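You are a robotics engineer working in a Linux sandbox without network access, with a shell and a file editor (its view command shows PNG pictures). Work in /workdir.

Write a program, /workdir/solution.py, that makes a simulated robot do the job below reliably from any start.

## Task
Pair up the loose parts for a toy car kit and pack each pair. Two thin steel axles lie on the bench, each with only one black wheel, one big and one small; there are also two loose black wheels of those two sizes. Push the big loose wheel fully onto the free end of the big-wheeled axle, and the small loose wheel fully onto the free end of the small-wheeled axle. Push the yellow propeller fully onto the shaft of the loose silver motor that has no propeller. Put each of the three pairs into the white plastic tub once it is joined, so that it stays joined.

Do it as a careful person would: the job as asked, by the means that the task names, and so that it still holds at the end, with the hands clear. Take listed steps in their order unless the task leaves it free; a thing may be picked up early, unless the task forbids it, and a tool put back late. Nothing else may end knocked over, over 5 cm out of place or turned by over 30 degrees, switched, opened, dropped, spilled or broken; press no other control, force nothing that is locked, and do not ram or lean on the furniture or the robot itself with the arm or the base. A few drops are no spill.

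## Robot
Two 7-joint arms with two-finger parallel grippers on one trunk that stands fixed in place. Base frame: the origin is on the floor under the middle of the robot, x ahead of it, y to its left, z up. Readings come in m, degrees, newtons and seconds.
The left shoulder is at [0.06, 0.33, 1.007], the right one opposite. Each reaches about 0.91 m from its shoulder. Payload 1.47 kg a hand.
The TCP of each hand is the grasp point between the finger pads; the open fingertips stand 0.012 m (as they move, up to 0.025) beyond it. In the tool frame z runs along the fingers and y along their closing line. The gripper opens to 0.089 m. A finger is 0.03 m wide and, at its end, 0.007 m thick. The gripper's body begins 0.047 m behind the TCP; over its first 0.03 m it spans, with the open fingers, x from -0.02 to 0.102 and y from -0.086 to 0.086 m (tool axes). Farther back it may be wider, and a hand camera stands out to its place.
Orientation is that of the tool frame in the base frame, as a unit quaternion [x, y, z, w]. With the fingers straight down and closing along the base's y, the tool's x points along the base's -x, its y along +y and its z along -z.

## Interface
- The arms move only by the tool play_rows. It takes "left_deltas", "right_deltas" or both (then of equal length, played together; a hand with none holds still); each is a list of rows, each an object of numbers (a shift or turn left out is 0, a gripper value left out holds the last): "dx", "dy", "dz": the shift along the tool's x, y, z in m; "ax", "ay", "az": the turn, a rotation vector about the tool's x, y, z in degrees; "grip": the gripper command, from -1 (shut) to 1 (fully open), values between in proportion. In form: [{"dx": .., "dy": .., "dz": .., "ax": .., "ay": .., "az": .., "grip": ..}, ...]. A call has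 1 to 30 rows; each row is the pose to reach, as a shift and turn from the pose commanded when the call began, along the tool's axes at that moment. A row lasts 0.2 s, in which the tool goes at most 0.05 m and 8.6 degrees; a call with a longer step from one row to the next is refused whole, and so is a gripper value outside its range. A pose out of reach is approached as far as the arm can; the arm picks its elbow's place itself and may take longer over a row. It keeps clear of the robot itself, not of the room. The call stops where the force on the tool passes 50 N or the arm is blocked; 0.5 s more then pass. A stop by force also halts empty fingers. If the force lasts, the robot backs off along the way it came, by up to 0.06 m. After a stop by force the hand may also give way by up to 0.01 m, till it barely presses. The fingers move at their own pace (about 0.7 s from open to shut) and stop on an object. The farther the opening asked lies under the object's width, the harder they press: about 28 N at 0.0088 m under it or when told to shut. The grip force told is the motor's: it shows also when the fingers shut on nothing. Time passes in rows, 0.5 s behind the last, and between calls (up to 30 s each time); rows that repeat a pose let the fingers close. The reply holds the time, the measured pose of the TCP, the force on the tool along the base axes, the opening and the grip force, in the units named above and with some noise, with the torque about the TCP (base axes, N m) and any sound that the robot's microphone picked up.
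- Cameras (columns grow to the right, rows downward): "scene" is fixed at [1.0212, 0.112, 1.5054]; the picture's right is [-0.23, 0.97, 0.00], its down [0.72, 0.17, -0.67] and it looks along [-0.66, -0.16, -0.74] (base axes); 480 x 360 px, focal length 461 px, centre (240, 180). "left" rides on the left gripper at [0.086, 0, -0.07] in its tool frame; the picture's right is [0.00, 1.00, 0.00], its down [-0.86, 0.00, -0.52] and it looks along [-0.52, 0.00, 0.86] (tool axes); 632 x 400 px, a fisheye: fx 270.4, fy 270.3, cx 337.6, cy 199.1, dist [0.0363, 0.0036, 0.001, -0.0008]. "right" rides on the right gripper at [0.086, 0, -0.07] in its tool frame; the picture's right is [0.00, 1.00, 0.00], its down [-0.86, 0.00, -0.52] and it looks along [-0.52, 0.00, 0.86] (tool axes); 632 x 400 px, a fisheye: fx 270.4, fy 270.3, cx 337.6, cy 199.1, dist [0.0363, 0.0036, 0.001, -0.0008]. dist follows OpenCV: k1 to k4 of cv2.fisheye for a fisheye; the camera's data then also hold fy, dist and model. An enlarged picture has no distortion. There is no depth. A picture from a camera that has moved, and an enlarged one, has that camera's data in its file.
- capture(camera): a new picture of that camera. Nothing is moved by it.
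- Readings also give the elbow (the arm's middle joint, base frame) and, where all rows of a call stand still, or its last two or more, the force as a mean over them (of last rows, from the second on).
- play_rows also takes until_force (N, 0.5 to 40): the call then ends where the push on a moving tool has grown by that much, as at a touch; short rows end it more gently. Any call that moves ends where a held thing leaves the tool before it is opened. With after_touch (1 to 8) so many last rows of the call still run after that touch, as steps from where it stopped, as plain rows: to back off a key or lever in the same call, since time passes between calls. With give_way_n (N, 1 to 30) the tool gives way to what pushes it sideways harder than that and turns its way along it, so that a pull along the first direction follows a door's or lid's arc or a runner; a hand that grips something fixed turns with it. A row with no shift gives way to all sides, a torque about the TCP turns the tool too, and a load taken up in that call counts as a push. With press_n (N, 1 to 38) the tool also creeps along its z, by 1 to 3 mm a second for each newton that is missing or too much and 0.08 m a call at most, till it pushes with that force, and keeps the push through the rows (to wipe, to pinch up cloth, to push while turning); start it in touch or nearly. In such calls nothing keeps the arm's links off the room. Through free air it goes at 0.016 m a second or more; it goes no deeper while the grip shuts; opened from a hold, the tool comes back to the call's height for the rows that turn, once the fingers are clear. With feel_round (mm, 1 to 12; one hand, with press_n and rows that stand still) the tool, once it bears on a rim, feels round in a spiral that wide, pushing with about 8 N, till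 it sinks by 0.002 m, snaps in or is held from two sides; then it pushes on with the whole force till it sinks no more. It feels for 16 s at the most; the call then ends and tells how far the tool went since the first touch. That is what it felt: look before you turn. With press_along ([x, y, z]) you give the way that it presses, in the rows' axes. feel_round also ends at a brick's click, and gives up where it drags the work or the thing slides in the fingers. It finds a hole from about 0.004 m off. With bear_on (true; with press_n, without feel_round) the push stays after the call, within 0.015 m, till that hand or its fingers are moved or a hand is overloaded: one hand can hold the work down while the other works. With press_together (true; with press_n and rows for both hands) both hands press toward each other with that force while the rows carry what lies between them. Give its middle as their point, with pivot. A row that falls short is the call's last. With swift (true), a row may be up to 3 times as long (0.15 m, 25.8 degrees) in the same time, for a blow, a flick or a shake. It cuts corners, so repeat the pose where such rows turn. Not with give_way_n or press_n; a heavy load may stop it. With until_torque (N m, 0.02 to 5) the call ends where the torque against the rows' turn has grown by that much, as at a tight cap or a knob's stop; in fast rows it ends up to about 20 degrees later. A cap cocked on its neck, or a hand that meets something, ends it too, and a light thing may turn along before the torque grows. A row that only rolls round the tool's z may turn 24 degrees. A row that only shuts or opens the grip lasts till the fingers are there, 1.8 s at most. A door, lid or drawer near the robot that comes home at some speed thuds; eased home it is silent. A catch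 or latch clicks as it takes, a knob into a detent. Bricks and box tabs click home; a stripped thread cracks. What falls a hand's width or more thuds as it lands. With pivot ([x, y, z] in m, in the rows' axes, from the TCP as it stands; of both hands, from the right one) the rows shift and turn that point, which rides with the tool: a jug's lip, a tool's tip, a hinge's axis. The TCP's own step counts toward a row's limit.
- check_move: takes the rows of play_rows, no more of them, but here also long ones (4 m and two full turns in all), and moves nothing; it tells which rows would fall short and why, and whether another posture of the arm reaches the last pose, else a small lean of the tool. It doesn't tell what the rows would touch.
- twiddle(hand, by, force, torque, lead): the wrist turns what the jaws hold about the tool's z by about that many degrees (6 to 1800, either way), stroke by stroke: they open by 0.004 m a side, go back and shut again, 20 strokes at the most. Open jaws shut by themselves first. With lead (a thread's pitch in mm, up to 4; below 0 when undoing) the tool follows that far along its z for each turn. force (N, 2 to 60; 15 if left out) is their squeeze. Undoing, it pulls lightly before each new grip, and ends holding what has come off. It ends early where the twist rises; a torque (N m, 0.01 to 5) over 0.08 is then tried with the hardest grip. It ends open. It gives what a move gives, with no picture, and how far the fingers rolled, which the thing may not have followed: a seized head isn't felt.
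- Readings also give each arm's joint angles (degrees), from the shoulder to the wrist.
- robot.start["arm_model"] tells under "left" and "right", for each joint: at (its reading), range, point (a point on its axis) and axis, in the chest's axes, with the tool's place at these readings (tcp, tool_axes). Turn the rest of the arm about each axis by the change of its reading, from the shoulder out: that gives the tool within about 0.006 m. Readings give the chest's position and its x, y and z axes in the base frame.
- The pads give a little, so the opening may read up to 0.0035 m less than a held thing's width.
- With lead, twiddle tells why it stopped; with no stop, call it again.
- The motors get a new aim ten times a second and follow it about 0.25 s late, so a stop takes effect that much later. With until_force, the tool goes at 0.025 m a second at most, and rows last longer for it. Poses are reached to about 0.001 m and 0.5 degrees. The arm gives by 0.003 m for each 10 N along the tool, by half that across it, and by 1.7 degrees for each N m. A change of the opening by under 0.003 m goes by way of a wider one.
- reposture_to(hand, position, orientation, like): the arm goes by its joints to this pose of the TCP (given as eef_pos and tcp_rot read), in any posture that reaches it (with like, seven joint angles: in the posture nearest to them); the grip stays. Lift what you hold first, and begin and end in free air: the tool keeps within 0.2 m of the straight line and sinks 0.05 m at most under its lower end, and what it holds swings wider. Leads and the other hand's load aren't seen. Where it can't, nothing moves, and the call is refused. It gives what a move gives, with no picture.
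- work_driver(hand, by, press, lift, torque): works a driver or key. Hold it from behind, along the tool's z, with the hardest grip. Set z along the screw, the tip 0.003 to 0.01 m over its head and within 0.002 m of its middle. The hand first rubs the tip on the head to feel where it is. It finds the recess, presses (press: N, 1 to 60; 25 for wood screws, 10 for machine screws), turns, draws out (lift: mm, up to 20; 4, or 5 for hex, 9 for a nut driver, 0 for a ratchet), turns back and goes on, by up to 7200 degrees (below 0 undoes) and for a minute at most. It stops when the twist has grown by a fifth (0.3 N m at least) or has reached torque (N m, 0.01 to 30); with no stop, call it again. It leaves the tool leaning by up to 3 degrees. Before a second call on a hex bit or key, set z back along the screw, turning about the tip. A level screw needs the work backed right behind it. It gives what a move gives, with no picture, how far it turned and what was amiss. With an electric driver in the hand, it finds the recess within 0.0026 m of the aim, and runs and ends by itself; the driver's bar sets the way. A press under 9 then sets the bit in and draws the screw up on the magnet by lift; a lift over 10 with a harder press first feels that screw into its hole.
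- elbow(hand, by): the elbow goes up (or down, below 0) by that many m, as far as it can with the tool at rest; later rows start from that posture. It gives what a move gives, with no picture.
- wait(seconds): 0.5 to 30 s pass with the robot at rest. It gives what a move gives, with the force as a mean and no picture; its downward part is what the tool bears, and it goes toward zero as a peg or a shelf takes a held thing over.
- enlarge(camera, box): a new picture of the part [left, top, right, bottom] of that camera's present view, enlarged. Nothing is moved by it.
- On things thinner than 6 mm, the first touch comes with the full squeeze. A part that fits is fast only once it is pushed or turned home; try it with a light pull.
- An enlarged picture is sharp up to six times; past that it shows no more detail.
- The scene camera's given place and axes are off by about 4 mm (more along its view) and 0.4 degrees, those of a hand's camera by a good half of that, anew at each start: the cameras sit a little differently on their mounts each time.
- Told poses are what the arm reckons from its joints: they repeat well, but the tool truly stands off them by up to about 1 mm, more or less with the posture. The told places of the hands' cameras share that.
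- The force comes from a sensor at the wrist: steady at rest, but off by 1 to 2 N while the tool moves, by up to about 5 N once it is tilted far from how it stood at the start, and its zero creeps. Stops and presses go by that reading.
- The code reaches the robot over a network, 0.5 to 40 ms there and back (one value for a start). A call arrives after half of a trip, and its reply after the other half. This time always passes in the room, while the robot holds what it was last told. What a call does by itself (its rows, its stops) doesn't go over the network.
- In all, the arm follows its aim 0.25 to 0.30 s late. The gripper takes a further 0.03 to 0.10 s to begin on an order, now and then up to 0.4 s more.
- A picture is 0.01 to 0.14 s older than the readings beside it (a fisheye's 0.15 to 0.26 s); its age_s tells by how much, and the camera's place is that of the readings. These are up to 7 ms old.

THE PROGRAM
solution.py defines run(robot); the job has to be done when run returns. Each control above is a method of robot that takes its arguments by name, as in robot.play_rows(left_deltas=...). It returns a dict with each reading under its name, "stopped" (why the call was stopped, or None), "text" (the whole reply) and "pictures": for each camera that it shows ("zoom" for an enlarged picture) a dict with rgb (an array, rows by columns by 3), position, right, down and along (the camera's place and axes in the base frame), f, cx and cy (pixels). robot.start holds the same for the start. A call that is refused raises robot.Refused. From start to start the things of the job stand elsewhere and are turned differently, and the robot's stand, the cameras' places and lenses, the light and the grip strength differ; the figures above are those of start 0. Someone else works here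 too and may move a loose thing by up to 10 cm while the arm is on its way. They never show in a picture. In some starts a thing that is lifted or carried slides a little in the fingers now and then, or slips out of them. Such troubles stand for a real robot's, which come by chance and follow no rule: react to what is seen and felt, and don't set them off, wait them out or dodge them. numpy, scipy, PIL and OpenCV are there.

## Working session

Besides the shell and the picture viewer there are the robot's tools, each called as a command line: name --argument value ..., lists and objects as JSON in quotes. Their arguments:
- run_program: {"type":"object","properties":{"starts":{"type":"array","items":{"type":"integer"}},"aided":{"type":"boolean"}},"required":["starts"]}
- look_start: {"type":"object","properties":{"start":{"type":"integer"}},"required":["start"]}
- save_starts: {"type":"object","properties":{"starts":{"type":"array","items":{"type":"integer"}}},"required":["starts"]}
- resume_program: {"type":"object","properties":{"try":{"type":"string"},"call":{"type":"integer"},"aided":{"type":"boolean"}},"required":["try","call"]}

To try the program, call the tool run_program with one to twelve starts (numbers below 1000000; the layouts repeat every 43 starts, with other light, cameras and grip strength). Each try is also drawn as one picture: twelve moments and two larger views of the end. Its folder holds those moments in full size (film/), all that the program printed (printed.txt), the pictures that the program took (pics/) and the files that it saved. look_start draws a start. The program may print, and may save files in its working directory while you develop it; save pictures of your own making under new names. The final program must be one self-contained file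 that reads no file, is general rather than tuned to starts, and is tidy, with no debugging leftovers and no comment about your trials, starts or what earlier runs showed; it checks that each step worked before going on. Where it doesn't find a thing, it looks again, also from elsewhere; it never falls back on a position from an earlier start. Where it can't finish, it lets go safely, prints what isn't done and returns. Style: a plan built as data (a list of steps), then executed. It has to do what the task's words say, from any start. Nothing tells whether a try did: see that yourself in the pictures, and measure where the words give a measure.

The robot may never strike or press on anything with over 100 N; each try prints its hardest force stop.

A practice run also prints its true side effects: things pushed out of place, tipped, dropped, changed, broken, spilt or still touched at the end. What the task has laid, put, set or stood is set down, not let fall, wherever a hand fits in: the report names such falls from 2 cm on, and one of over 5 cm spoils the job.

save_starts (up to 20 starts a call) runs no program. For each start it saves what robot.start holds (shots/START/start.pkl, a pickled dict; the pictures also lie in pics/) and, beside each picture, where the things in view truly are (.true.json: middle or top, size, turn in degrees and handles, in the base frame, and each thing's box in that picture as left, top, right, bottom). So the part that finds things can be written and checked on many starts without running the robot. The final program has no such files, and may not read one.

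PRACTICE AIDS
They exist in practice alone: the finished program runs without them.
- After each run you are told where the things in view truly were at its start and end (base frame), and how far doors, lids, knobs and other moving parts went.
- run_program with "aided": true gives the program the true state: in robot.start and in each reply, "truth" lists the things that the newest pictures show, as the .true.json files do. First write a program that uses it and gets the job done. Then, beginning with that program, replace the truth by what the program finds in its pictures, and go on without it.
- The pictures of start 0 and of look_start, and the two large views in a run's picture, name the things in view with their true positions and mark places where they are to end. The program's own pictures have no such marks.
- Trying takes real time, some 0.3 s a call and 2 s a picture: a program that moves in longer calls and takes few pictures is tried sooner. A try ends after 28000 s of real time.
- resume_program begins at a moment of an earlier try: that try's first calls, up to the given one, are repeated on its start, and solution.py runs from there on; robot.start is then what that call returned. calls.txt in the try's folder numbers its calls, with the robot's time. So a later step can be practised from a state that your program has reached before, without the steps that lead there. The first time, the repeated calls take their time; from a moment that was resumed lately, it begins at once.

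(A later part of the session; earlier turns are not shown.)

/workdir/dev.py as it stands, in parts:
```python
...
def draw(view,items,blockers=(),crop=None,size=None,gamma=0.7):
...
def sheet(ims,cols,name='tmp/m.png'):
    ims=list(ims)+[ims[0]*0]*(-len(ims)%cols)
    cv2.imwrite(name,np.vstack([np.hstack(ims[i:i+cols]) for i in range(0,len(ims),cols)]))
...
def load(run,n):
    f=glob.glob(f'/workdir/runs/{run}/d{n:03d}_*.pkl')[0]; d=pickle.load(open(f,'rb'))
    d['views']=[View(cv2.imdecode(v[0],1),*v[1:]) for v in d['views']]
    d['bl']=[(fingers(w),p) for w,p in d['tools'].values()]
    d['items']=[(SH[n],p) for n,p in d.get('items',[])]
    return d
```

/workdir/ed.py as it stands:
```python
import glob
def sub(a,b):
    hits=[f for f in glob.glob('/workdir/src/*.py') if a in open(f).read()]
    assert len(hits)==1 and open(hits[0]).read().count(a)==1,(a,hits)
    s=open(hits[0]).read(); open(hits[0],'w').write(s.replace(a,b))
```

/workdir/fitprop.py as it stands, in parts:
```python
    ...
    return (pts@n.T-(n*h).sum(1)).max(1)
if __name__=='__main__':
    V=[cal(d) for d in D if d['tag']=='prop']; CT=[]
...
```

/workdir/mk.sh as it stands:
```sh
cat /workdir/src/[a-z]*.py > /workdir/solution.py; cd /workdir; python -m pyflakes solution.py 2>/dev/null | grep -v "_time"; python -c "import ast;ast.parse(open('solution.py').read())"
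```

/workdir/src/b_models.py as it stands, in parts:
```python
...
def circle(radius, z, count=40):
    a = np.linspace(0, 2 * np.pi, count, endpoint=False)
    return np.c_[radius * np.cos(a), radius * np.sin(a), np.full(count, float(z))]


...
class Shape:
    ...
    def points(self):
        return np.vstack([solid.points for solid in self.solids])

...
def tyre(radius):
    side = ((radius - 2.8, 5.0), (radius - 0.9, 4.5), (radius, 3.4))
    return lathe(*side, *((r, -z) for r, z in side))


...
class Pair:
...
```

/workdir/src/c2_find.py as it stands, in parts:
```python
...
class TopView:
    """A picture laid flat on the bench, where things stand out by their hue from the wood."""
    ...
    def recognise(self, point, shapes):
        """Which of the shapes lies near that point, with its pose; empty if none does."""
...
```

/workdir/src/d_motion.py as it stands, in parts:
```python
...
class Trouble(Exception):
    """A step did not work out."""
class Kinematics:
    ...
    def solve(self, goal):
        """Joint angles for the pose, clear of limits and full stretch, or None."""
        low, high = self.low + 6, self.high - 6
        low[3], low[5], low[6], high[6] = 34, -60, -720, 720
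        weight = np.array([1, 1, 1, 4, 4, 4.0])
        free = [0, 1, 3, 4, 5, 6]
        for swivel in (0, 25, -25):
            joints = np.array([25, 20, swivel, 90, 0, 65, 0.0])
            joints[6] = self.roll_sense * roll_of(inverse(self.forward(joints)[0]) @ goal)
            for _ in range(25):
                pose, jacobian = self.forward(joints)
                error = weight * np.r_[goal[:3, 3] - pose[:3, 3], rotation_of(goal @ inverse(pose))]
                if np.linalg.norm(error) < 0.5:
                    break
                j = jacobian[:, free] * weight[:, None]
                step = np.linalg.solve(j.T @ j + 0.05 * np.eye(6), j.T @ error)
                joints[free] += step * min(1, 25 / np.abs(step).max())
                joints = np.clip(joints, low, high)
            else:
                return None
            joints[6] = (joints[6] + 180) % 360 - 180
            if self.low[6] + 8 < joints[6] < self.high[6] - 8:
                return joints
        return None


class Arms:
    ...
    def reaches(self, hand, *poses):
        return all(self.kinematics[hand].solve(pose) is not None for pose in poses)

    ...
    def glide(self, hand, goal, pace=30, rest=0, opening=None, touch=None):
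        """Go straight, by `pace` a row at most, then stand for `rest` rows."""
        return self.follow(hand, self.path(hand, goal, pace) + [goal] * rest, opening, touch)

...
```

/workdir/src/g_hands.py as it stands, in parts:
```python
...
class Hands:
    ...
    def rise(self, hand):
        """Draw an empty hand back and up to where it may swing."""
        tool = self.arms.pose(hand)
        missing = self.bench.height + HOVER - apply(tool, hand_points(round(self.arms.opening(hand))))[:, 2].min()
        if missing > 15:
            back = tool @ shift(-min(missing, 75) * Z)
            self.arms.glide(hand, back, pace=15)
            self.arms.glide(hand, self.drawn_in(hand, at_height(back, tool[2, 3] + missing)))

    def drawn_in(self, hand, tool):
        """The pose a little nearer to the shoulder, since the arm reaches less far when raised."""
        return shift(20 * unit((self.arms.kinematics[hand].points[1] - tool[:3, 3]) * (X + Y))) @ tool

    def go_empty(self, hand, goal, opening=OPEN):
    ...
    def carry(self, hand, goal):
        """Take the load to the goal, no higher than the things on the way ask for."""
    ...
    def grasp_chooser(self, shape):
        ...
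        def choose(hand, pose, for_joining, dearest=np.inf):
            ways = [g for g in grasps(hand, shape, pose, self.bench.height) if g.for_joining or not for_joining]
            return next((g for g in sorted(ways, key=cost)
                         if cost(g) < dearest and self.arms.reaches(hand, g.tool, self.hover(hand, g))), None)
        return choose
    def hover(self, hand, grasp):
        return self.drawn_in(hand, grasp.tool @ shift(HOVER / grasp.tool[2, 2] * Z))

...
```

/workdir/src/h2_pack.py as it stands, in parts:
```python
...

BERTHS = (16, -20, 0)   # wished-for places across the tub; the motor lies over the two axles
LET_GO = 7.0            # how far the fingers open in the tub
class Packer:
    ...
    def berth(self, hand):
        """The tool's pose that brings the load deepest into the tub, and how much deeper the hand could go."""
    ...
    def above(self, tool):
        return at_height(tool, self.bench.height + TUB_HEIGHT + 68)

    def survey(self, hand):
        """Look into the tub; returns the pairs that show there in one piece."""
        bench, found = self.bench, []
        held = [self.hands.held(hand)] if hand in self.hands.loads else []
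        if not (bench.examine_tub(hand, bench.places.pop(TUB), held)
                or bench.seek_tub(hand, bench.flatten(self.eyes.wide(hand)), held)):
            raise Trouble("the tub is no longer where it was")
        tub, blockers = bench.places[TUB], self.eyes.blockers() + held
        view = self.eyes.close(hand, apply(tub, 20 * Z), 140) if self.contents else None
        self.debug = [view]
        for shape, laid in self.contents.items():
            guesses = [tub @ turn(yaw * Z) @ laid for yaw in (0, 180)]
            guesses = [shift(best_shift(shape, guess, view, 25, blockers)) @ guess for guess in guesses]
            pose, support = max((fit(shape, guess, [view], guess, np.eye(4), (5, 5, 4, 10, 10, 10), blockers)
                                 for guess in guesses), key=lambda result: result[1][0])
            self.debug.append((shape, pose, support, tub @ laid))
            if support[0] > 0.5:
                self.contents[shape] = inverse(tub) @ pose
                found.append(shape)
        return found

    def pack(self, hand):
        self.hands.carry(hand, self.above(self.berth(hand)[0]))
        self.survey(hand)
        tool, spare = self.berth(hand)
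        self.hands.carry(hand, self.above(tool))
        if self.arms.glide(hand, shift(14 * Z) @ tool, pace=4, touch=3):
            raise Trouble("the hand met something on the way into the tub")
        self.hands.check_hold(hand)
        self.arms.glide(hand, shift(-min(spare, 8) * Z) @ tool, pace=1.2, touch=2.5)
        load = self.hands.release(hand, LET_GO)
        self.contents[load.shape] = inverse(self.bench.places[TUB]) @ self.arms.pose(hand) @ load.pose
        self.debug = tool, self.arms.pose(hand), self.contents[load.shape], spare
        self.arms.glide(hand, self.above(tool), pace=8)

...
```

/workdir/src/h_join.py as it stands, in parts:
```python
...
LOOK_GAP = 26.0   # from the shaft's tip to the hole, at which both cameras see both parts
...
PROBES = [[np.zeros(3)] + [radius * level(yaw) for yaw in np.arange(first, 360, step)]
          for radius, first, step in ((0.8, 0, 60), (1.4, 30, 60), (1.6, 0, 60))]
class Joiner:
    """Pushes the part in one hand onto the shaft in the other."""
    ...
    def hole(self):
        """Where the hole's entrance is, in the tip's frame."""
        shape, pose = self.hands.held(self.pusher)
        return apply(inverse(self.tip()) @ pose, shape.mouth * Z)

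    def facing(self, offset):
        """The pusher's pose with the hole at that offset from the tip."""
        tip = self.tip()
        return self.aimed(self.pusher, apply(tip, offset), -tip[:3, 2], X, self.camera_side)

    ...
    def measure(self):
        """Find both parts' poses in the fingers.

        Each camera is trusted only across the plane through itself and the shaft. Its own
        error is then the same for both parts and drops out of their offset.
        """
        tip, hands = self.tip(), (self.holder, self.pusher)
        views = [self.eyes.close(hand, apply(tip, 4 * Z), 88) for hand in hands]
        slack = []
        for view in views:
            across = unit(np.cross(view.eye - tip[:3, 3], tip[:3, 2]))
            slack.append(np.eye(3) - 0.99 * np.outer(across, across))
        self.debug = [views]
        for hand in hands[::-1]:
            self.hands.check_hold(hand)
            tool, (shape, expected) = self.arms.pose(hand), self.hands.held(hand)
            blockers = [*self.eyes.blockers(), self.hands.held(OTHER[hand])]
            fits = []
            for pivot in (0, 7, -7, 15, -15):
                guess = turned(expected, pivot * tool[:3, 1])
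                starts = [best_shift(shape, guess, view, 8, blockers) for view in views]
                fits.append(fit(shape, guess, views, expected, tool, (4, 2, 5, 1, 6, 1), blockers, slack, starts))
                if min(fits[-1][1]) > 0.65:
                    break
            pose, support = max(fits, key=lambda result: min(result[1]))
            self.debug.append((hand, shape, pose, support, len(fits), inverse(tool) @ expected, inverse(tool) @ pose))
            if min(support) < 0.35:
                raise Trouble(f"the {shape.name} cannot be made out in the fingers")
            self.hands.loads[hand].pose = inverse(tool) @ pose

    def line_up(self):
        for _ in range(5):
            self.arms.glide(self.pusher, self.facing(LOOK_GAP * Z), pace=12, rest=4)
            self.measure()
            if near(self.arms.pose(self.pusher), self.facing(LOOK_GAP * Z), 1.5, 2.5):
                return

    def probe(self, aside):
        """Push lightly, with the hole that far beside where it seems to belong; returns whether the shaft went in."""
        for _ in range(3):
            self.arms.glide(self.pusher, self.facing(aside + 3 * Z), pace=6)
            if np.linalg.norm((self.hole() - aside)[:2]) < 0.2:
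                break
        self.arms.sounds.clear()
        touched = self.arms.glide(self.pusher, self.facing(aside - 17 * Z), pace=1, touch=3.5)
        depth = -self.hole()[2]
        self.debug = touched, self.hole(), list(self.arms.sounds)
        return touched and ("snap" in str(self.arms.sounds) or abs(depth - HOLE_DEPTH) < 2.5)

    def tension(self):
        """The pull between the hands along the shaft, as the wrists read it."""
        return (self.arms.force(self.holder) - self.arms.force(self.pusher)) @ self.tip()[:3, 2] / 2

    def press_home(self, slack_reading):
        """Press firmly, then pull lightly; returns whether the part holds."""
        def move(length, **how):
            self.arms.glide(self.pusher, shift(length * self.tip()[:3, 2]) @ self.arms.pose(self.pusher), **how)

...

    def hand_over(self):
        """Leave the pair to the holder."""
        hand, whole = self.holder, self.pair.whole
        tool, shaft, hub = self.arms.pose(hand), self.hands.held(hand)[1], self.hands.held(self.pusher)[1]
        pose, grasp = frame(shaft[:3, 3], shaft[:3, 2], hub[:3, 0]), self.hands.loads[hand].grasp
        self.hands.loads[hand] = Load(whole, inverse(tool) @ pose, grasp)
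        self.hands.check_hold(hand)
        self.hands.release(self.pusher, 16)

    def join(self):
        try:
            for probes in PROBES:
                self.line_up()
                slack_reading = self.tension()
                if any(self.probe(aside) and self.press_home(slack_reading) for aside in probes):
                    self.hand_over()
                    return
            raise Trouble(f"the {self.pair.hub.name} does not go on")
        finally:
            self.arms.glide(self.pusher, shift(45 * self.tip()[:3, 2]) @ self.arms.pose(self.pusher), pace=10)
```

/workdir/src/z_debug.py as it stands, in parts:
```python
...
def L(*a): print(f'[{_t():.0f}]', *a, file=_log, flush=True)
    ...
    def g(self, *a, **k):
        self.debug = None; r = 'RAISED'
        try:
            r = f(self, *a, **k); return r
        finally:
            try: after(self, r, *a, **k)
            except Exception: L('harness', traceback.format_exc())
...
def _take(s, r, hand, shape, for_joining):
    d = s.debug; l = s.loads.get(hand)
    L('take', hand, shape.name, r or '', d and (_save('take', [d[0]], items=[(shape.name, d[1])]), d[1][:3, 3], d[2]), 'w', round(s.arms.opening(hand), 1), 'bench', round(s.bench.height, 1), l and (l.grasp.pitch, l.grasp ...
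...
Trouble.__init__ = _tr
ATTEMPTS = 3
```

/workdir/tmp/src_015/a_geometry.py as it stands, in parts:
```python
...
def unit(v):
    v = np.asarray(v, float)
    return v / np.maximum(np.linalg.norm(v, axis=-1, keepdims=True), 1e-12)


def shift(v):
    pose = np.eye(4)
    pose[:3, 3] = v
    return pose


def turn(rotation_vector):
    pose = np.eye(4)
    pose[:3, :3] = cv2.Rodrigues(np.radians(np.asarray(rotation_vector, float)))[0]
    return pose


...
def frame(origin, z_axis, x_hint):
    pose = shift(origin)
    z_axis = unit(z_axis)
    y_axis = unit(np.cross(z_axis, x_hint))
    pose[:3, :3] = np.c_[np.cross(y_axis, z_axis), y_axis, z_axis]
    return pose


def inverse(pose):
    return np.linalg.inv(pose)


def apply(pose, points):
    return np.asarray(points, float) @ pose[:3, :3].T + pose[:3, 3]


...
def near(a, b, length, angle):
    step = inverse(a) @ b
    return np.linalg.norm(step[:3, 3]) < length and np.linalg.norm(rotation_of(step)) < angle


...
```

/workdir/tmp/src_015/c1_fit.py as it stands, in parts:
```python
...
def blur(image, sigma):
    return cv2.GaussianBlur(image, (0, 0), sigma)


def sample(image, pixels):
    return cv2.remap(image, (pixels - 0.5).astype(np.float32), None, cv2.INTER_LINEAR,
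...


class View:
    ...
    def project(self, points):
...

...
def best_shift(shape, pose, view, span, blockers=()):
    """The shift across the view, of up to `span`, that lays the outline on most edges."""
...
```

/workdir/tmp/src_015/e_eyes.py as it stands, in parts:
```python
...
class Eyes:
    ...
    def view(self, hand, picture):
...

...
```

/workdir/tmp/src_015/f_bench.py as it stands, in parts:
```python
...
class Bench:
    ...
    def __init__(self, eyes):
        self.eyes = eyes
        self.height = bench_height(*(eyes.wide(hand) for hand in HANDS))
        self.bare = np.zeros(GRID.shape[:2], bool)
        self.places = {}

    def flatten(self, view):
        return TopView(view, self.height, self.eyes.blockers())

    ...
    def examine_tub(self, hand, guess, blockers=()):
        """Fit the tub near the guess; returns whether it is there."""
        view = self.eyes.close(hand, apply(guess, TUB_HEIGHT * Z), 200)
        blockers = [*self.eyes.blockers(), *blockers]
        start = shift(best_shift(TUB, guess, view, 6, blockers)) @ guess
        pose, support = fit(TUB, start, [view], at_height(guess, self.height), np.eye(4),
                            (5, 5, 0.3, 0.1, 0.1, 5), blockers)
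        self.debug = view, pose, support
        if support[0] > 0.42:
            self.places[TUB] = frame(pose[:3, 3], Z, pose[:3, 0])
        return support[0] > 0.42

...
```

```bash
cd /workdir && python - <<'E'
from ed import sub
sub('''def fit(shape, pose, views, expected,''','''def find_hole(shape, pose, view):
    """Where a dark dot in a lighter ring shows near the shape's hole, on the plane of its face; None if nowhere."""
    steps = np.arange(-8, 8.01, 0.1)
    plane = np.stack(np.meshgrid(steps, steps, shape.mouth), axis=-1)[:, :, 0]
    tones = sample(view.tones, view.project(apply(pose, plane)))[..., :2].mean(axis=2)
    x, y = plane[55:-55, 55:-55, 0], plane[55:-55, 55:-55, 1]
    radius = np.hypot(x, y)
    arcs = [(abs(radius - 1.75) < 0.4) & (x * a + y * b > 0.7 * radius) for a, b, _ in circle(1, 0, 6)]
    dot, *ring = (cv2.filter2D(tones, -1, mask / mask.sum()) for mask in (radius < 1.05, *arcs))
    contrast = ((np.min(ring, axis=0) + np.mean(ring, axis=0)) / 2 - dot)[25:-25, 25:-25]
    _, best, _, (column, row) = cv2.minMaxLoc(contrast)
    find_hole.debug = best
    return apply(pose, plane[row + 25, column + 25]) if best > 0.04 else None


def fit(shape, pose, views, expected,''')
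sub('''    score = strength[np.arange(len(points)), columns] @ weights
''','''    score = strength[np.arange(len(points)), columns] @ weights * (1 - 0.1 * np.hypot(*grid.T) / reach)
''')
E
cat > t5.py <<'E'
from dev import *
import re,dataclasses
cases=[]
for lg in sorted(glob.glob('runs/01[4568]_*/log.txt')+glob.glob('runs/019_*/log.txt')):
    last=None
    for l in open(lg):
        m=re.search(r'measure d(\d+)',l)
        if m: last=int(m.group(1))
        m=re.search(r"probe .* True \(True, array\(\[([^\]]*)\]\), \['snap",l)
        if m: cases.append((lg.split('/')[1],last,np.array([float(x) for x in m.group(1).split(',')])))
def test(mod,spread,depth,verbose=True):
  errs=[]
  for run,n,succ in cases:
    d=load(run,n); views=d['views']; (hs,hp),(ss,sp)=d['items']; tools={h:p for h,(w,p) in d['tools'].items()}
    tip=frame(apply(sp,ss.mouth*Z),sp[:3,2],X); old=apply(inverse(tip)@hp,5*Z)
    true=old-succ-np.array([0,0,5.2])
    slack=[];acr=[]
    for v in views:
        ray=unit(v.eye-tip[:3,3]); a=unit(np.cross(ray,tip[:3,2])); acr.append(a)
        slack.append(np.eye(3)-0.99*np.outer(a,a)+depth*np.outer(ray,ray))
    res={}
    for hand,shape,other in (('left',mod(hs),(ss,sp)),('right',mod(ss),(hs,hp))):
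        ex=tools[hand]@d['before'][hand][1]; bl=d['bl']+[other]
        if shape.kind=='wheel': ex=frame(ex[:3,3],tools[hand][:3,2],ex[:3,0])
        st=[best_shift(shape,ex,v,8,bl) for v in views]
        res[hand]=fit(shape,ex,views,ex,tools[hand],spread,bl,slack,st)
    hp2,sp2=res['left'][0],res['right'][0]; tip2=frame(apply(sp2,ss.mouth*Z),sp[:3,2],X)
    new=apply(inverse(tip2)@hp2,5*Z); h=find_hole(hs,hp2,views[0]); c=0 if h is None else (h-apply(hp2,5*Z))@acr[0]
    way=np.cross(acr[1],tip[:3,2]); new2=new+tip[:3,:3].T@way*c/(way@acr[0])
    errs.append(np.r_[old-true,new-true,new2-true])
    if verbose: print(run,n,hs.name[:5],'old',old-true,'fit',new-true,'hole',(new2-true)[:2],round(find_hole.debug,2),'tilt',(inverse(tools['left'])@hp2)[:2,2],res['left'][1])
  print('rms',np.sqrt(np.mean(np.square(errs),0)),'mean',np.mean(errs,0))
def cre(k,z):
    return lambda s: dataclasses.replace(s,creases=(circle(k*s.radius,z),circle(k*s.radius,-z))) if s.kind in('wheel','axle') else s
if __name__=='__main__':
    test(lambda s:s,(4,2,5,1,6,1),0,False); test(lambda s:s,(4,2,5,1,6,1),5,False); test(cre(.64,4.9),(4,2,5,1,6,1),5)
E
python t5.py | sed 's/  */ /g; s/\[ /[/g'
```

```text
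rms [0.41 0.42 1.36 0.39 0.38 1.38 0.3 0.34 1.38] mean [-0.12 -0.28 -0.05 -0.1 -0.24 -0.03 0. -0.18 -0.03]
rms [0.41 0.42 1.36 0.47 0.4 1.33 0.32 0.34 1.33] mean [-0.12 -0.28 -0.05 -0.17 -0.26 -0.32 -0.07 -0.19 -0.32]
014_start1 14 big l old [0.23 -0.11 0.31] fit [0.26 -0.02 -0.43] hole [0.26 -0.02] 0.27 tilt [0.01 0.02] [0.68 0.89]
014_start1 22 small old [-0.5 -0.08 -1.59] fit [-0.13 -0.09 -1.54] hole [-0.03 -0.09] 0.25 tilt [0.01 0. ] [0.57 0.88]
014_start1 30 prope old [0.13 0.29 0.38] fit [0.1 0.29 -1.77] hole [-0.06 0.3 ] 0.37 tilt [-0. 0.] [0.68 0.8 ]
015_start2 15 big l old [-0.62 -0.1 -2.17] fit [0.01 -0.22 -0.98] hole [-0.18 -0.22] 0.32 tilt [0.01 0.01] [0.77 0.85]
015_start2 31 small old [0.39 -0.38 -0.77] fit [-0.02 -0.39 -1.89] hole [-0.02 -0.39] 0.34 tilt [-0. 0.01] [0.8 0.85]
015_start2 41 prope old [-0.25 -0.39 -1.59] fit [-0.23 -0.31 -2.84] hole [-0.48 -0.3 ] 0.5 tilt [-0. 0.] [0.72 0.78]
015_start4 14 big l old [0.15 -0.58 0.86] fit [0.18 -0.36 -0.36] hole [0.1 -0.36] 0.29 tilt [0.01 -0.01] [0.73 0.88]
015_start4 39 prope old [-0.24 -0.23 0.5 ] fit [-0.35 -0.22 -1.41] hole [-0.44 -0.22] 0.45 tilt [-0.01 -0.03] [0.74 0.81]
015_start6 15 big l old [-0.09 -0.05 0.05] fit [0.07 0.1 -0.62] hole [-0.06 0.1 ] 0.36 tilt [0.01 0. ] [0.73 0.88]
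015_start7 13 big l old [-0.29 0.28 1.21] fit [-0.39 0.43 -0.75] hole [-0.38 0.43] 0.3 tilt [0.01 0.02] [0.72 0.87]
015_start7 44 prope old [-0.24 -0.31 -1.25] fit [-0.31 -0.32 -1.45] hole [-0.32 -0.32] 0.43 tilt [-0. 0.01] [0.73 0.79]
016_start4 13 big l old [-0.02 -0.85 0.96] fit [-0.02 -0.76 1.04] hole [-0.01 -0.76] 0.36 tilt [0. 0.] [0.79 0.86]
016_start4 22 small old [-0.94 -0.75 0.29] fit [-0.93 -0.65 -0.35] hole [-0.54 -0.46] 0.3 tilt [0.02 0.02] [0.73 0.84]
016_start4 42 prope old [0.34 -0.31 -1.05] fit [0.28 -0.29 -2.24] hole [0.3 -0.29] 0.45 tilt [-0. -0.01] [0.75 0.81]
016_start6 17 big l old [-0.63 -0.32 -0.08] fit [0.21 -0.07 0.01] hole [0.32 -0.01] 0.24 tilt [0.01 0.02] [0.64 0.87]
016_start6 27 small old [-0.33 -0.01 -2.17] fit [0.06 0.12 -2.91] hole [-0.01 0.08] 0.28 tilt [0.02 0.01] [0.72 0.87]
016_start6 55 prope old [0.17 -0.21 2.41] fit [0.13 -0.21 -0.85] hole [0.04 -0.21] 0.39 tilt [-0.01 -0.03] [0.71 0.78]
016_start7 14 big l old [0.65 -0.3 2.84] fit [0.65 -0.22 2.39] hole [0.62 -0.23] 0.33 tilt [0. 0.01] [0.75 0.86]
016_start7 26 small old [-0.19 -0.88 -0.09] fit [-0.02 -0.57 -0.42] hole [0.13 -0.49] 0.29 tilt [0.02 0.02] [0.74 0.82]
rms [0.41 0.42 1.36 0.32 0.35 1.54 0.3 0.33 1.54] mean [-0.12 -0.28 -0.05 -0.02 -0.2 -0.91 -0.04 -0.18 -0.91]
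```

```bash
cd /workdir && python - <<'E'
from ed import sub
sub('''def wheel(size, radius):
    rests = ((180, 0, 1), (90, 0, 180))
    return Shape(f"{size} loose wheel", "wheel", "black", (tyre(radius),), (), rests, radius, 5.0)''','''def rims(radius):
    return circle(0.64 * radius, 4.9), circle(0.64 * radius, -4.9)


def wheel(size, radius):
    rests = ((180, 0, 1), (90, 0, 180))
    return Shape(f"{size} loose wheel", "wheel", "black", (tyre(radius),), rims(radius), rests, radius, 5.0)''')
sub('''(tyre(radius), rod), (), rests''','''(tyre(radius), rod), rims(radius), rests''')
sub('''    return Pair(shaft, hub, seat, Shape(name, kind, shaft.colour, solids, shaft.creases, rests, shaft.radius))''',
'''    creases = shaft.creases + tuple(apply(seat, crease) for crease in hub.creases)
    return Pair(shaft, hub, seat, Shape(name, kind, shaft.colour, solids, creases, rests, shaft.radius))''')
E
python - <<'E'
from dev import *
for f in sorted(glob.glob('runs/01[56]_*/d*_take.pkl')):
    d=load(f.split('/')[1],int(f.split('/')[2][1:4])); sh,p=d['items'][0]
    if sh.kind=='motor': continue
    q,s=fit(sh,p,d['views'],p,np.eye(4),(2,2,.5,1,1,2),d['bl'])
    if sh.kind!='axle': find_hole(sh,q@turn(180*X),d['views'][0])
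    print(sh.name[:7],s,'' if sh.kind=='axle' else round(find_hole.debug,2),end='; ')
print()
for f in sorted(glob.glob('runs/016_*/d00*_see.pkl')):
    d=load(f.split('/')[1],int(f.split('/')[2][1:4])); t=TopView(d['views'][0],d['height'],d['bl']); t.debug=None; r=t.recognise(d['point'],PARTS)
    print([k.name[:9] for k in r], t.debug and t.debug[2],end='; ')
ims=[]
for run,n in (('016_start6',31),('016_start6',57),('016_start4',49),('016_start4',51)):
    d=load(run,n); ims.append(draw(d['views'][0],d['items'],d['bl'],size=400,gamma=.7))
for r in ('016_start6','016_start7'):
    fs=sorted(glob.glob(f'runs/{r}/film/*')); print(fs[-3:])
    for f in fs[-2:]: ims.append(cv2.resize(cv2.imread(f),(400,400),interpolation=cv2.INTER_AREA))
sheet(ims,4)
d=load('016_start7',33); print(d['tools'])
E
```

```text
big loo [0.88] 0.49; big-whe [0.87] ; small l [0.88] 0.46; small-w [0.84] ; propell [0.83] 0.09; big loo [0.86] 0.38; big-whe [0.92] ; propell [0.84] 0.11; big loo [0.89] 0.49; big-whe [0.88] ; small l [0.91] 0.49; small-w [0.88] ; propell [0.84] 0.08; big loo [0.87] 0.44; big-whe [0.86] ; small-w [0.83] ; small-w [0.78] ; small-w [0.8] ; propell [0.82] 0.13; big loo [0.86] 0.39; big-whe [0.93] ; small l [0.82] 0.37; small-w [0.91] ; propell [0.83] 0.14; propell [0.84] 0.1; big loo [0.9] 0.49; big-whe [0.99] ; small l [0.91] 0.47; small-w [0.99] ; propell [0.85] 0.08; propell [0.77] 0.33; propell [0.77] 0.37; big loo [0.88] 0.41; big-whe [0.92] ; small l [0.84] 0.42; small-w [0.94] ; 
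['big loose'] [0.85]; ['small loo'] [0.84]; ['big-wheel'] [0.68]; ['small-whe'] [0.6]; ['motor'] [0.86]; ['propeller'] [0.77]; [] [0.28]; ['big loose'] [0.85]; ['big loose'] [0.91]; ['small loo'] [0.85]; ['big-wheel'] [0.63]; ['small-whe'] [0.62]; ['motor'] [0.7]; ['propeller'] [0.79]; [] None; [] [0.34]; ['big loose'] [0.9]; ['small loo'] [0.75]; ['big-wheel'] [0.76]; ['small-whe'] [0.73]; ['motor'] [0.81]; ['propeller'] [0.79]; ['big loose'] [0.85]; ['runs/016_start6/film/09_345s.png', 'runs/016_start6/film/10_427s.png', 'runs/016_start6/film/11_504s.png']
['runs/016_start7/film/09_242s.png', 'runs/016_start7/film/10_301s.png', 'runs/016_start7/film/11_344s.png']
{'left': (88.9, array([[ -0.97,   0.23,  -0.  , 651.3 ],
       [  0.23,   0.97,  -0.  , -33.3 ],
       [ -0.  ,  -0.  ,  -1.  , 925.7 ],
       [  0.  ,   0.  ,   0.  ,   1.  ]])), 'right': (88.9, array([[  -0. ,    1. ,    0. ,  400.3],
       [   1. ,   -0. ,    0. , -380. ],
       [   0. ,    0. ,   -1. ,  999.8],
       [   0. ,    0. ,    0. ,    1. ]]))}
```

View /workdir/tmp/m.png

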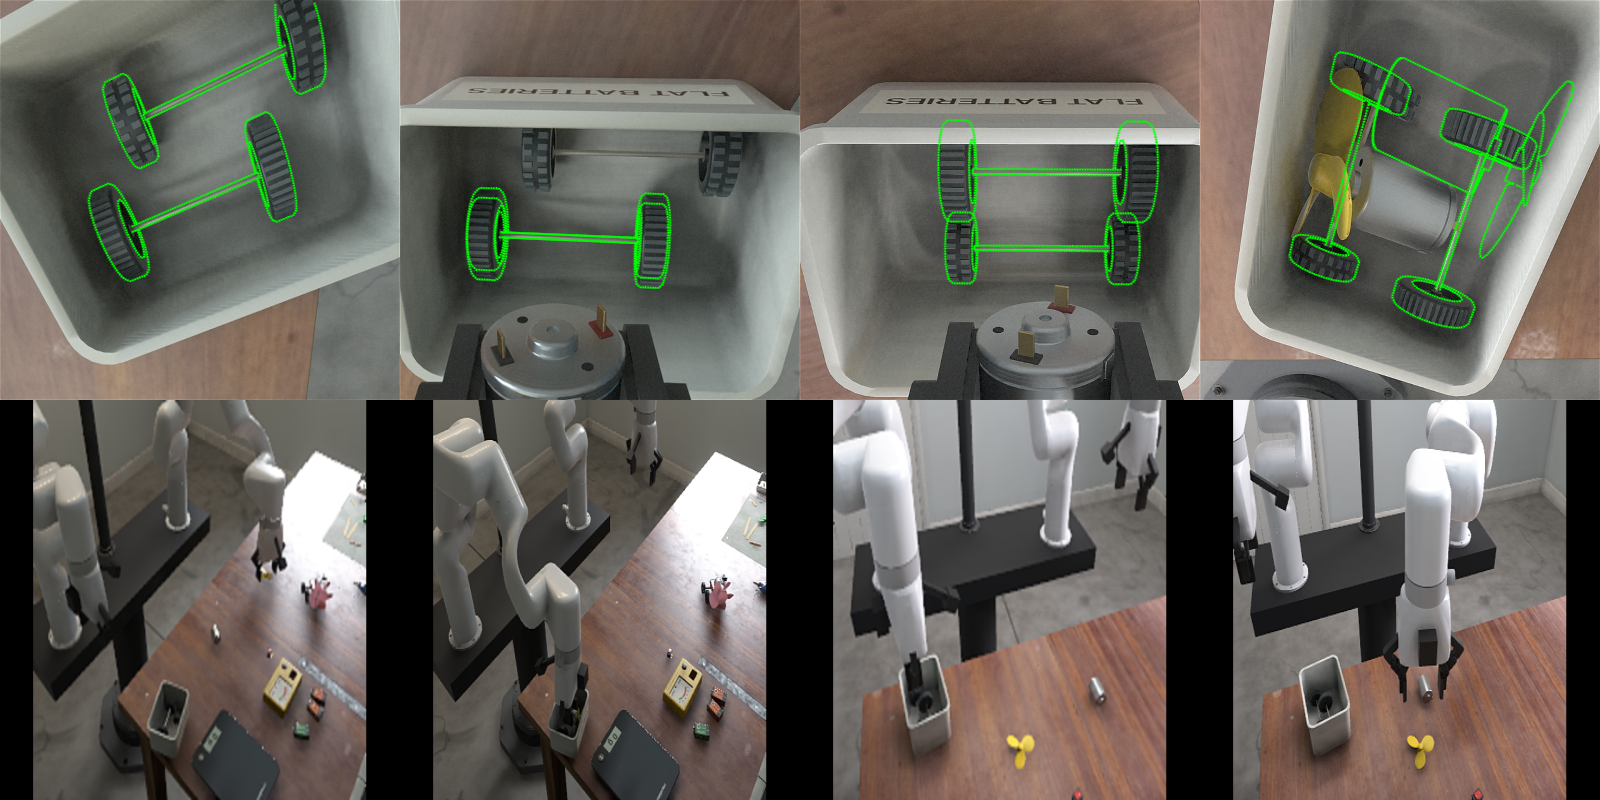

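```bash
cd /workdir && cat > solution.py <<'E'
def run(robot):
    s=robot.start
    print({k:v for k,v in s.items() if k.startswith('left') and k[5:] in ('eef_pos','tcp_rot','joint angles','elbow')}, [k for k in s if not k.startswith(('left','right'))])
    print(s['text'][-420:])
    print(robot.check_move(left_deltas=[{'dz':-0.04}])['text'][:500])
    print(robot.check_move(left_deltas=[{'dz':0.1}])['text'][:500])
E
```

```text
(no output)
```

resume_program --try "016_start7" --call 255 --aided true

```text
start 7: the program ran to its end; ended at 342 s after 2 calls; force stops 0; side effects: none; picture: runs/018_start7/film.png
truly, at the start (base frame, m): big wheel set middle [0.598, 0.05, 0.798], turned -90.0 degrees; tub for flat batteries middle [0.563, -0.247, 0.815], turned -173.0 degrees; small wheel set middle [0.647, -0.15, 0.794], turned -90.0 degrees; can motor middle [0.637, 0.17, 0.794], turned -90.0 degrees; small pull-off wheel middle [0.54, 0.15, 0.785], turned -90.0 degrees; big pull-off wheel middle [0.54, -0.07, 0.785], turned -90.0 degrees
truly, at the end (base frame, m): big wheel set middle [0.572, -0.242, 0.8], turned -79.0 degrees; tub for flat batteries middle [0.563, -0.247, 0.815], turned -173.0 degrees; small wheel set middle [0.557, -0.265, 0.796], turned 97.0 degrees; can motor middle [0.577, -0.002, 0.794], turned -90.0 degrees; yellow propeller middle [0.682, -0.045, 0.785], turned -90.0 degrees; red switch rocker middle [0.79, 0.035, 0.793], turned to -12.0 degrees (shut -12.0, open 12.0); red rocker switch middle [0.792, 0.035, 0.787], turned -75.0 degrees; big pull-off wheel middle [0.605, -0.235, 0.8], turned -79.0 degrees; battery tester middle [0.88, -0.03, 0.795], turned -90.0 degrees; small pull-off wheel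 middle [0.523, -0.27, 0.796], turned 97.0 degrees; kitchen scale middle [0.865, -0.285, 0.789], turned -90.0 degrees; kitchen scale tare button middle [0.779, -0.34, 0.799], slid to -0.0 (shut 0.0, open 0.002)
truly, parts that move: red switch rocker turns from -12 (shut) to 12 (open) degrees: -12 at the start, -12 to -12 on the way, -12 at the end; kitchen scale tare button slides from 0 (shut) to 2 (open) mm: -0 at the start, -0 to -0 on the way, -0 at the end; pink car propeller turns from 0 (shut) to 360 (open) degrees: -0 at the start, -0 to -0 on the way, -0 at the end; rear car wheels turns from 0 (shut) to 360 (open) degrees: -0.1 at the start, -0.1 to -0.1 on the way, -0.1 at the end; front car wheels turns from 0 (shut) to 360 (open) degrees: -0.1 at the start, -0.1 to -0.1 on the way, -0.1 at the end
{'left_eef_pos': [0.6686, -0.0448, 0.8807], 'left_tcp_rot': [0.116, 0.993, 0.001, 0.003], 'left_joint angles': [31.4, 68.5, 1.6, 24.1, -1.8, 87.1, -161.2], 'left_elbow': [0.3081, 0.177, 1.065]} ['stopped', 'text', 'time', 'chest position', 'chest axes', 'truth', 'pictures', 'arm_model']
ght_tcp_rot: [0.707, 0.707, 0.001, 0.0]
right_force: [0.1, 0.4, -0.3]
right_ft_torque: [-0.06, 0.02, -0.02]
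right_width: 0.0889
right_gripper_force: 0.0
right_joint angles: [-8.2, -25.9, -0.2, 136.3, 0.0, 69.5, -98.4]
right_elbow: [-0.02, -0.3191, 1.2942]
left joints allow a turn about the tool's z of: [10.0, -340.0]
chest position: [-0.0, 0.0001, 1.007]
chest axes: [[1.0, 0.0, 0.0], [0.0, 1.0, 0.0], [0.0, 0.0, 1.0]]
left hand would fall short: row 1 (row 1: the arm is stretched; short by 0.03 m and 0.0 degrees; no clear posture reaches the last pose from here; it does with the tool turned by [-3.0, -15.0, 0.0] degrees about the base axes)
every row is in reach
```

```bash
cd /workdir && python - <<'E'
from ed import sub
import re
# reach
sub('''            back = tool @ shift(-min(missing, 75) * Z)
            self.arms.glide(hand, back, pace=15)
''','''            back = self.drawn_in(hand, tool @ shift(-min(missing, 75) * Z))
            self.arms.glide(hand, back, pace=15)
''')
sub('''        """The pose a little nearer to the shoulder, since the arm reaches less far when raised."""
        return shift(20 * unit((self.arms.kinematics[hand].points[1] - tool[:3, 3]) * (X + Y))) @ tool
''','''        """The pose as much nearer to the shoulder as it has to be; the arm reaches less far when raised."""
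        inward = unit((self.arms.kinematics[hand].points[1] - tool[:3, 3]) * (X + Y))
        poses = (shift(length * inward) @ tool for length in range(0, 150, 10))
        return next((pose for pose in poses if self.arms.reaches(hand, pose)), tool)
''')
sub('''self.arms.reaches(hand, g.tool, self.hover(hand, g))), None)''','''self.arms.reaches(hand, g.tool, shift(80 * Z) @ g.tool)), None)''')
sub('''low[3], low[5], low[6], high[6] = 34, -60, -720, 720''','''low[3], low[5], low[6], high[6] = 30, -60, -720, 720''')
# tub heading and survey
sub('''        if not (bench.examine_tub(hand, bench.places.pop(TUB), held)
''','''        if not (bench.examine_tub(hand, bench.places.pop(TUB), held)
''')
sub('''            self.places[TUB] = frame(pose[:3, 3], Z, pose[:3, 0])
''','''            self.tub_heading = pose[:3, 0] if pose[:3, 0] @ self.tub_heading > 0 else -pose[:3, 0]
            self.places[TUB] = frame(pose[:3, 3], Z, self.tub_heading)
''')
sub('''        self.places = {}

''','''        self.places = {}
        self.tub_heading = X   # its two ends look alike

''')
sub('''            guesses = [tub @ turn(yaw * Z) @ laid for yaw in (0, 180)]
            guesses = [shift(best_shift(shape, guess, view, 25, blockers)) @ guess for guess in guesses]
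            pose, support = max((fit(shape, guess, [view], guess, np.eye(4), (5, 5, 4, 10, 10, 10), blockers)
                                 for guess in guesses), key=lambda result: result[1][0])
''','''            guess = shift(best_shift(shape, tub @ laid, view, 18, blockers)) @ tub @ laid
            pose, support = fit(shape, guess, [view], tub @ laid, np.eye(4), (10, 10, 3, 10, 10, 10), blockers)
''')
sub('BERTHS = (16, -20, 0)','BERTHS = (18, -20, 0)')
sub('''        self.hands.carry(hand, self.above(self.berth(hand)[0]))
        self.survey(hand)
        tool, spare = self.berth(hand)
        self.hands.carry(hand, self.above(tool))
        if self.arms.glide(hand, shift(14 * Z) @ tool, pace=4, touch=3):
            raise Trouble("the hand met something on the way into the tub")
''','''        for _ in range(3):
            self.hands.carry(hand, self.above(self.berth(hand)[0]))
            self.survey(hand)
            tool, spare = self.berth(hand)
            self.hands.carry(hand, self.above(tool))
            if not self.arms.glide(hand, shift(16 * Z) @ tool, pace=4, touch=3):
                break
        else:
            raise Trouble("the hand met something on the way into the tub")
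''')
# search
s=open('src/h_join.py').read()
s=re.sub(r"PROBES = .*\n.*\n", '''ROUNDS, PROBES = 5, 7
SPOTS = np.stack(np.meshgrid(*[np.arange(-3, 3.01, 0.1)] * 2, 0.0), axis=-1)[:, :, 0]   # where the hole may be
''', s)
a=s.index("    def probe("); b=s.index("    def tension(")
s=s[:a]+'''    def nudge(self, step, **how):
        """Move the pusher by a step given in the tip's frame."""
        goal = shift(self.tip()[:3, :3] @ step) @ self.arms.pose(self.pusher)
        return self.arms.glide(self.pusher, goal, **how)

    def probe(self, belief):
        """Push lightly where the hole most likely is, and rule out each spot that misses; returns whether it is on."""
        self.arms.glide(self.pusher, self.facing(7 * Z), pace=6, rest=3)
        aimed, slack_reading, face = self.hole() * (X + Y), self.tension(), -1.5
        for _ in range(PROBES):
            spot = SPOTS.reshape(-1, 3)[np.argmax(blur(belief, 4))]
            self.nudge(spot - aimed + (max(face, 1) + 3 - self.hole()[2]) * Z, pace=6)
            aimed = spot + 0.35 * (self.hole() - spot) * (X + Y)
            self.arms.sounds.clear()
            touched = self.nudge(-22 * Z, pace=1.1, touch=3.5)
            self.debug = spot, touched, self.hole(), list(self.arms.sounds)
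            if not touched:
                return False
            if ("snap" in str(self.arms.sounds) or self.hole()[2] < face - 1.8) and self.press_home(slack_reading):
                return True
            face = max(face, self.hole()[2])
            belief *= 1 - 0.9 * np.exp(-(np.linalg.norm((SPOTS - self.hole())[..., :2], axis=2) / 0.6) ** 4)
        return False

'''+s[b:]
a=s.index("        def move(length"); b=s.index("    def hand_over(")
s=s[:a]+'''        self.nudge(-14 * Z, pace=1, touch=5)
        seated = self.hole()[2]
        self.debug = [(self.tension() - slack_reading, self.hole(), list(self.arms.sounds))]
        for _ in range(8):
            self.nudge(np.clip(4 + slack_reading - self.tension(), 1.5, 6) * Z, pace=2, rest=3)
            self.debug.append((self.tension() - slack_reading, self.hole(), list(self.arms.sounds)))
            if self.hole()[2] > seated + 4:
                return False
            if self.tension() - slack_reading > 3:
                self.nudge(-4 * Z, pace=2)
                return True
        return False

'''+s[b:]
s=s.replace('''            if ("snap" in str(self.arms.sounds) or self.hole()[2] < face - 1.8) and self.press_home(slack_reading):
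                return True
            face = max(face, self.hole()[2])
            belief *= 1 - 0.9 * np.exp(-(np.linalg.norm((SPOTS - self.hole())[..., :2], axis=2) / 0.6) ** 4)
''','''            contact = self.hole()
            if ("snap" in str(self.arms.sounds) or contact[2] < face - 1.8) and self.press_home(slack_reading):
                return True
            face = max(face, contact[2])
            belief *= 1 - 0.9 * np.exp(-(np.linalg.norm((SPOTS - contact)[..., :2], axis=2) / 0.6) ** 4)
''')
s=s.replace('''        try:
            for probes in PROBES:
                self.line_up()
                slack_reading = self.tension()
                if any(self.probe(aside) and self.press_home(slack_reading) for aside in probes):
                    self.hand_over()
                    return
''','''        belief = np.exp(-np.linalg.norm(SPOTS, axis=2) / 0.35)
        try:
            for _ in range(ROUNDS):
                self.line_up()
                if self.probe(belief):
                    self.hand_over()
                    return
                belief **= 0.7
''')
s=s.replace('''        slack = []
        for view in views:
            across = unit(np.cross(view.eye - tip[:3, 3], tip[:3, 2]))
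            slack.append(np.eye(3) - 0.99 * np.outer(across, across))
''','''        slack = []
        for view in views:
            ray = unit(view.eye - tip[:3, 3])
            across = unit(np.cross(ray, tip[:3, 2]))
            slack.append(np.eye(3) - 0.99 * np.outer(across, across) + 2 * np.outer(ray, ray))
''')
s=s.replace("if near(self.arms.pose(self.pusher), self.facing(LOOK_GAP * Z), 1.5, 2.5):","if near(self.arms.pose(self.pusher), self.facing(LOOK_GAP * Z), 2.5, 2.5):")
open('src/h_join.py','w').write(s)
s=open('src/z_debug.py').read()
s=re.sub(r"_wrap\(Joiner, 'probe'.*\n","""_nudge = Joiner.nudge
def _n(self, step, **how):
    r = _nudge(self, step, **how)
    if how.get('touch') == 3.5: L(' probe', r, self.hole(), self.arms.sounds)
    return r
Joiner.nudge = _n
""",s)
s=s.replace("ATTEMPTS = 3","ATTEMPTS = 6")
open('src/z_debug.py','w').write(s)
E
sh mk.sh
```

```text
(no output)
```

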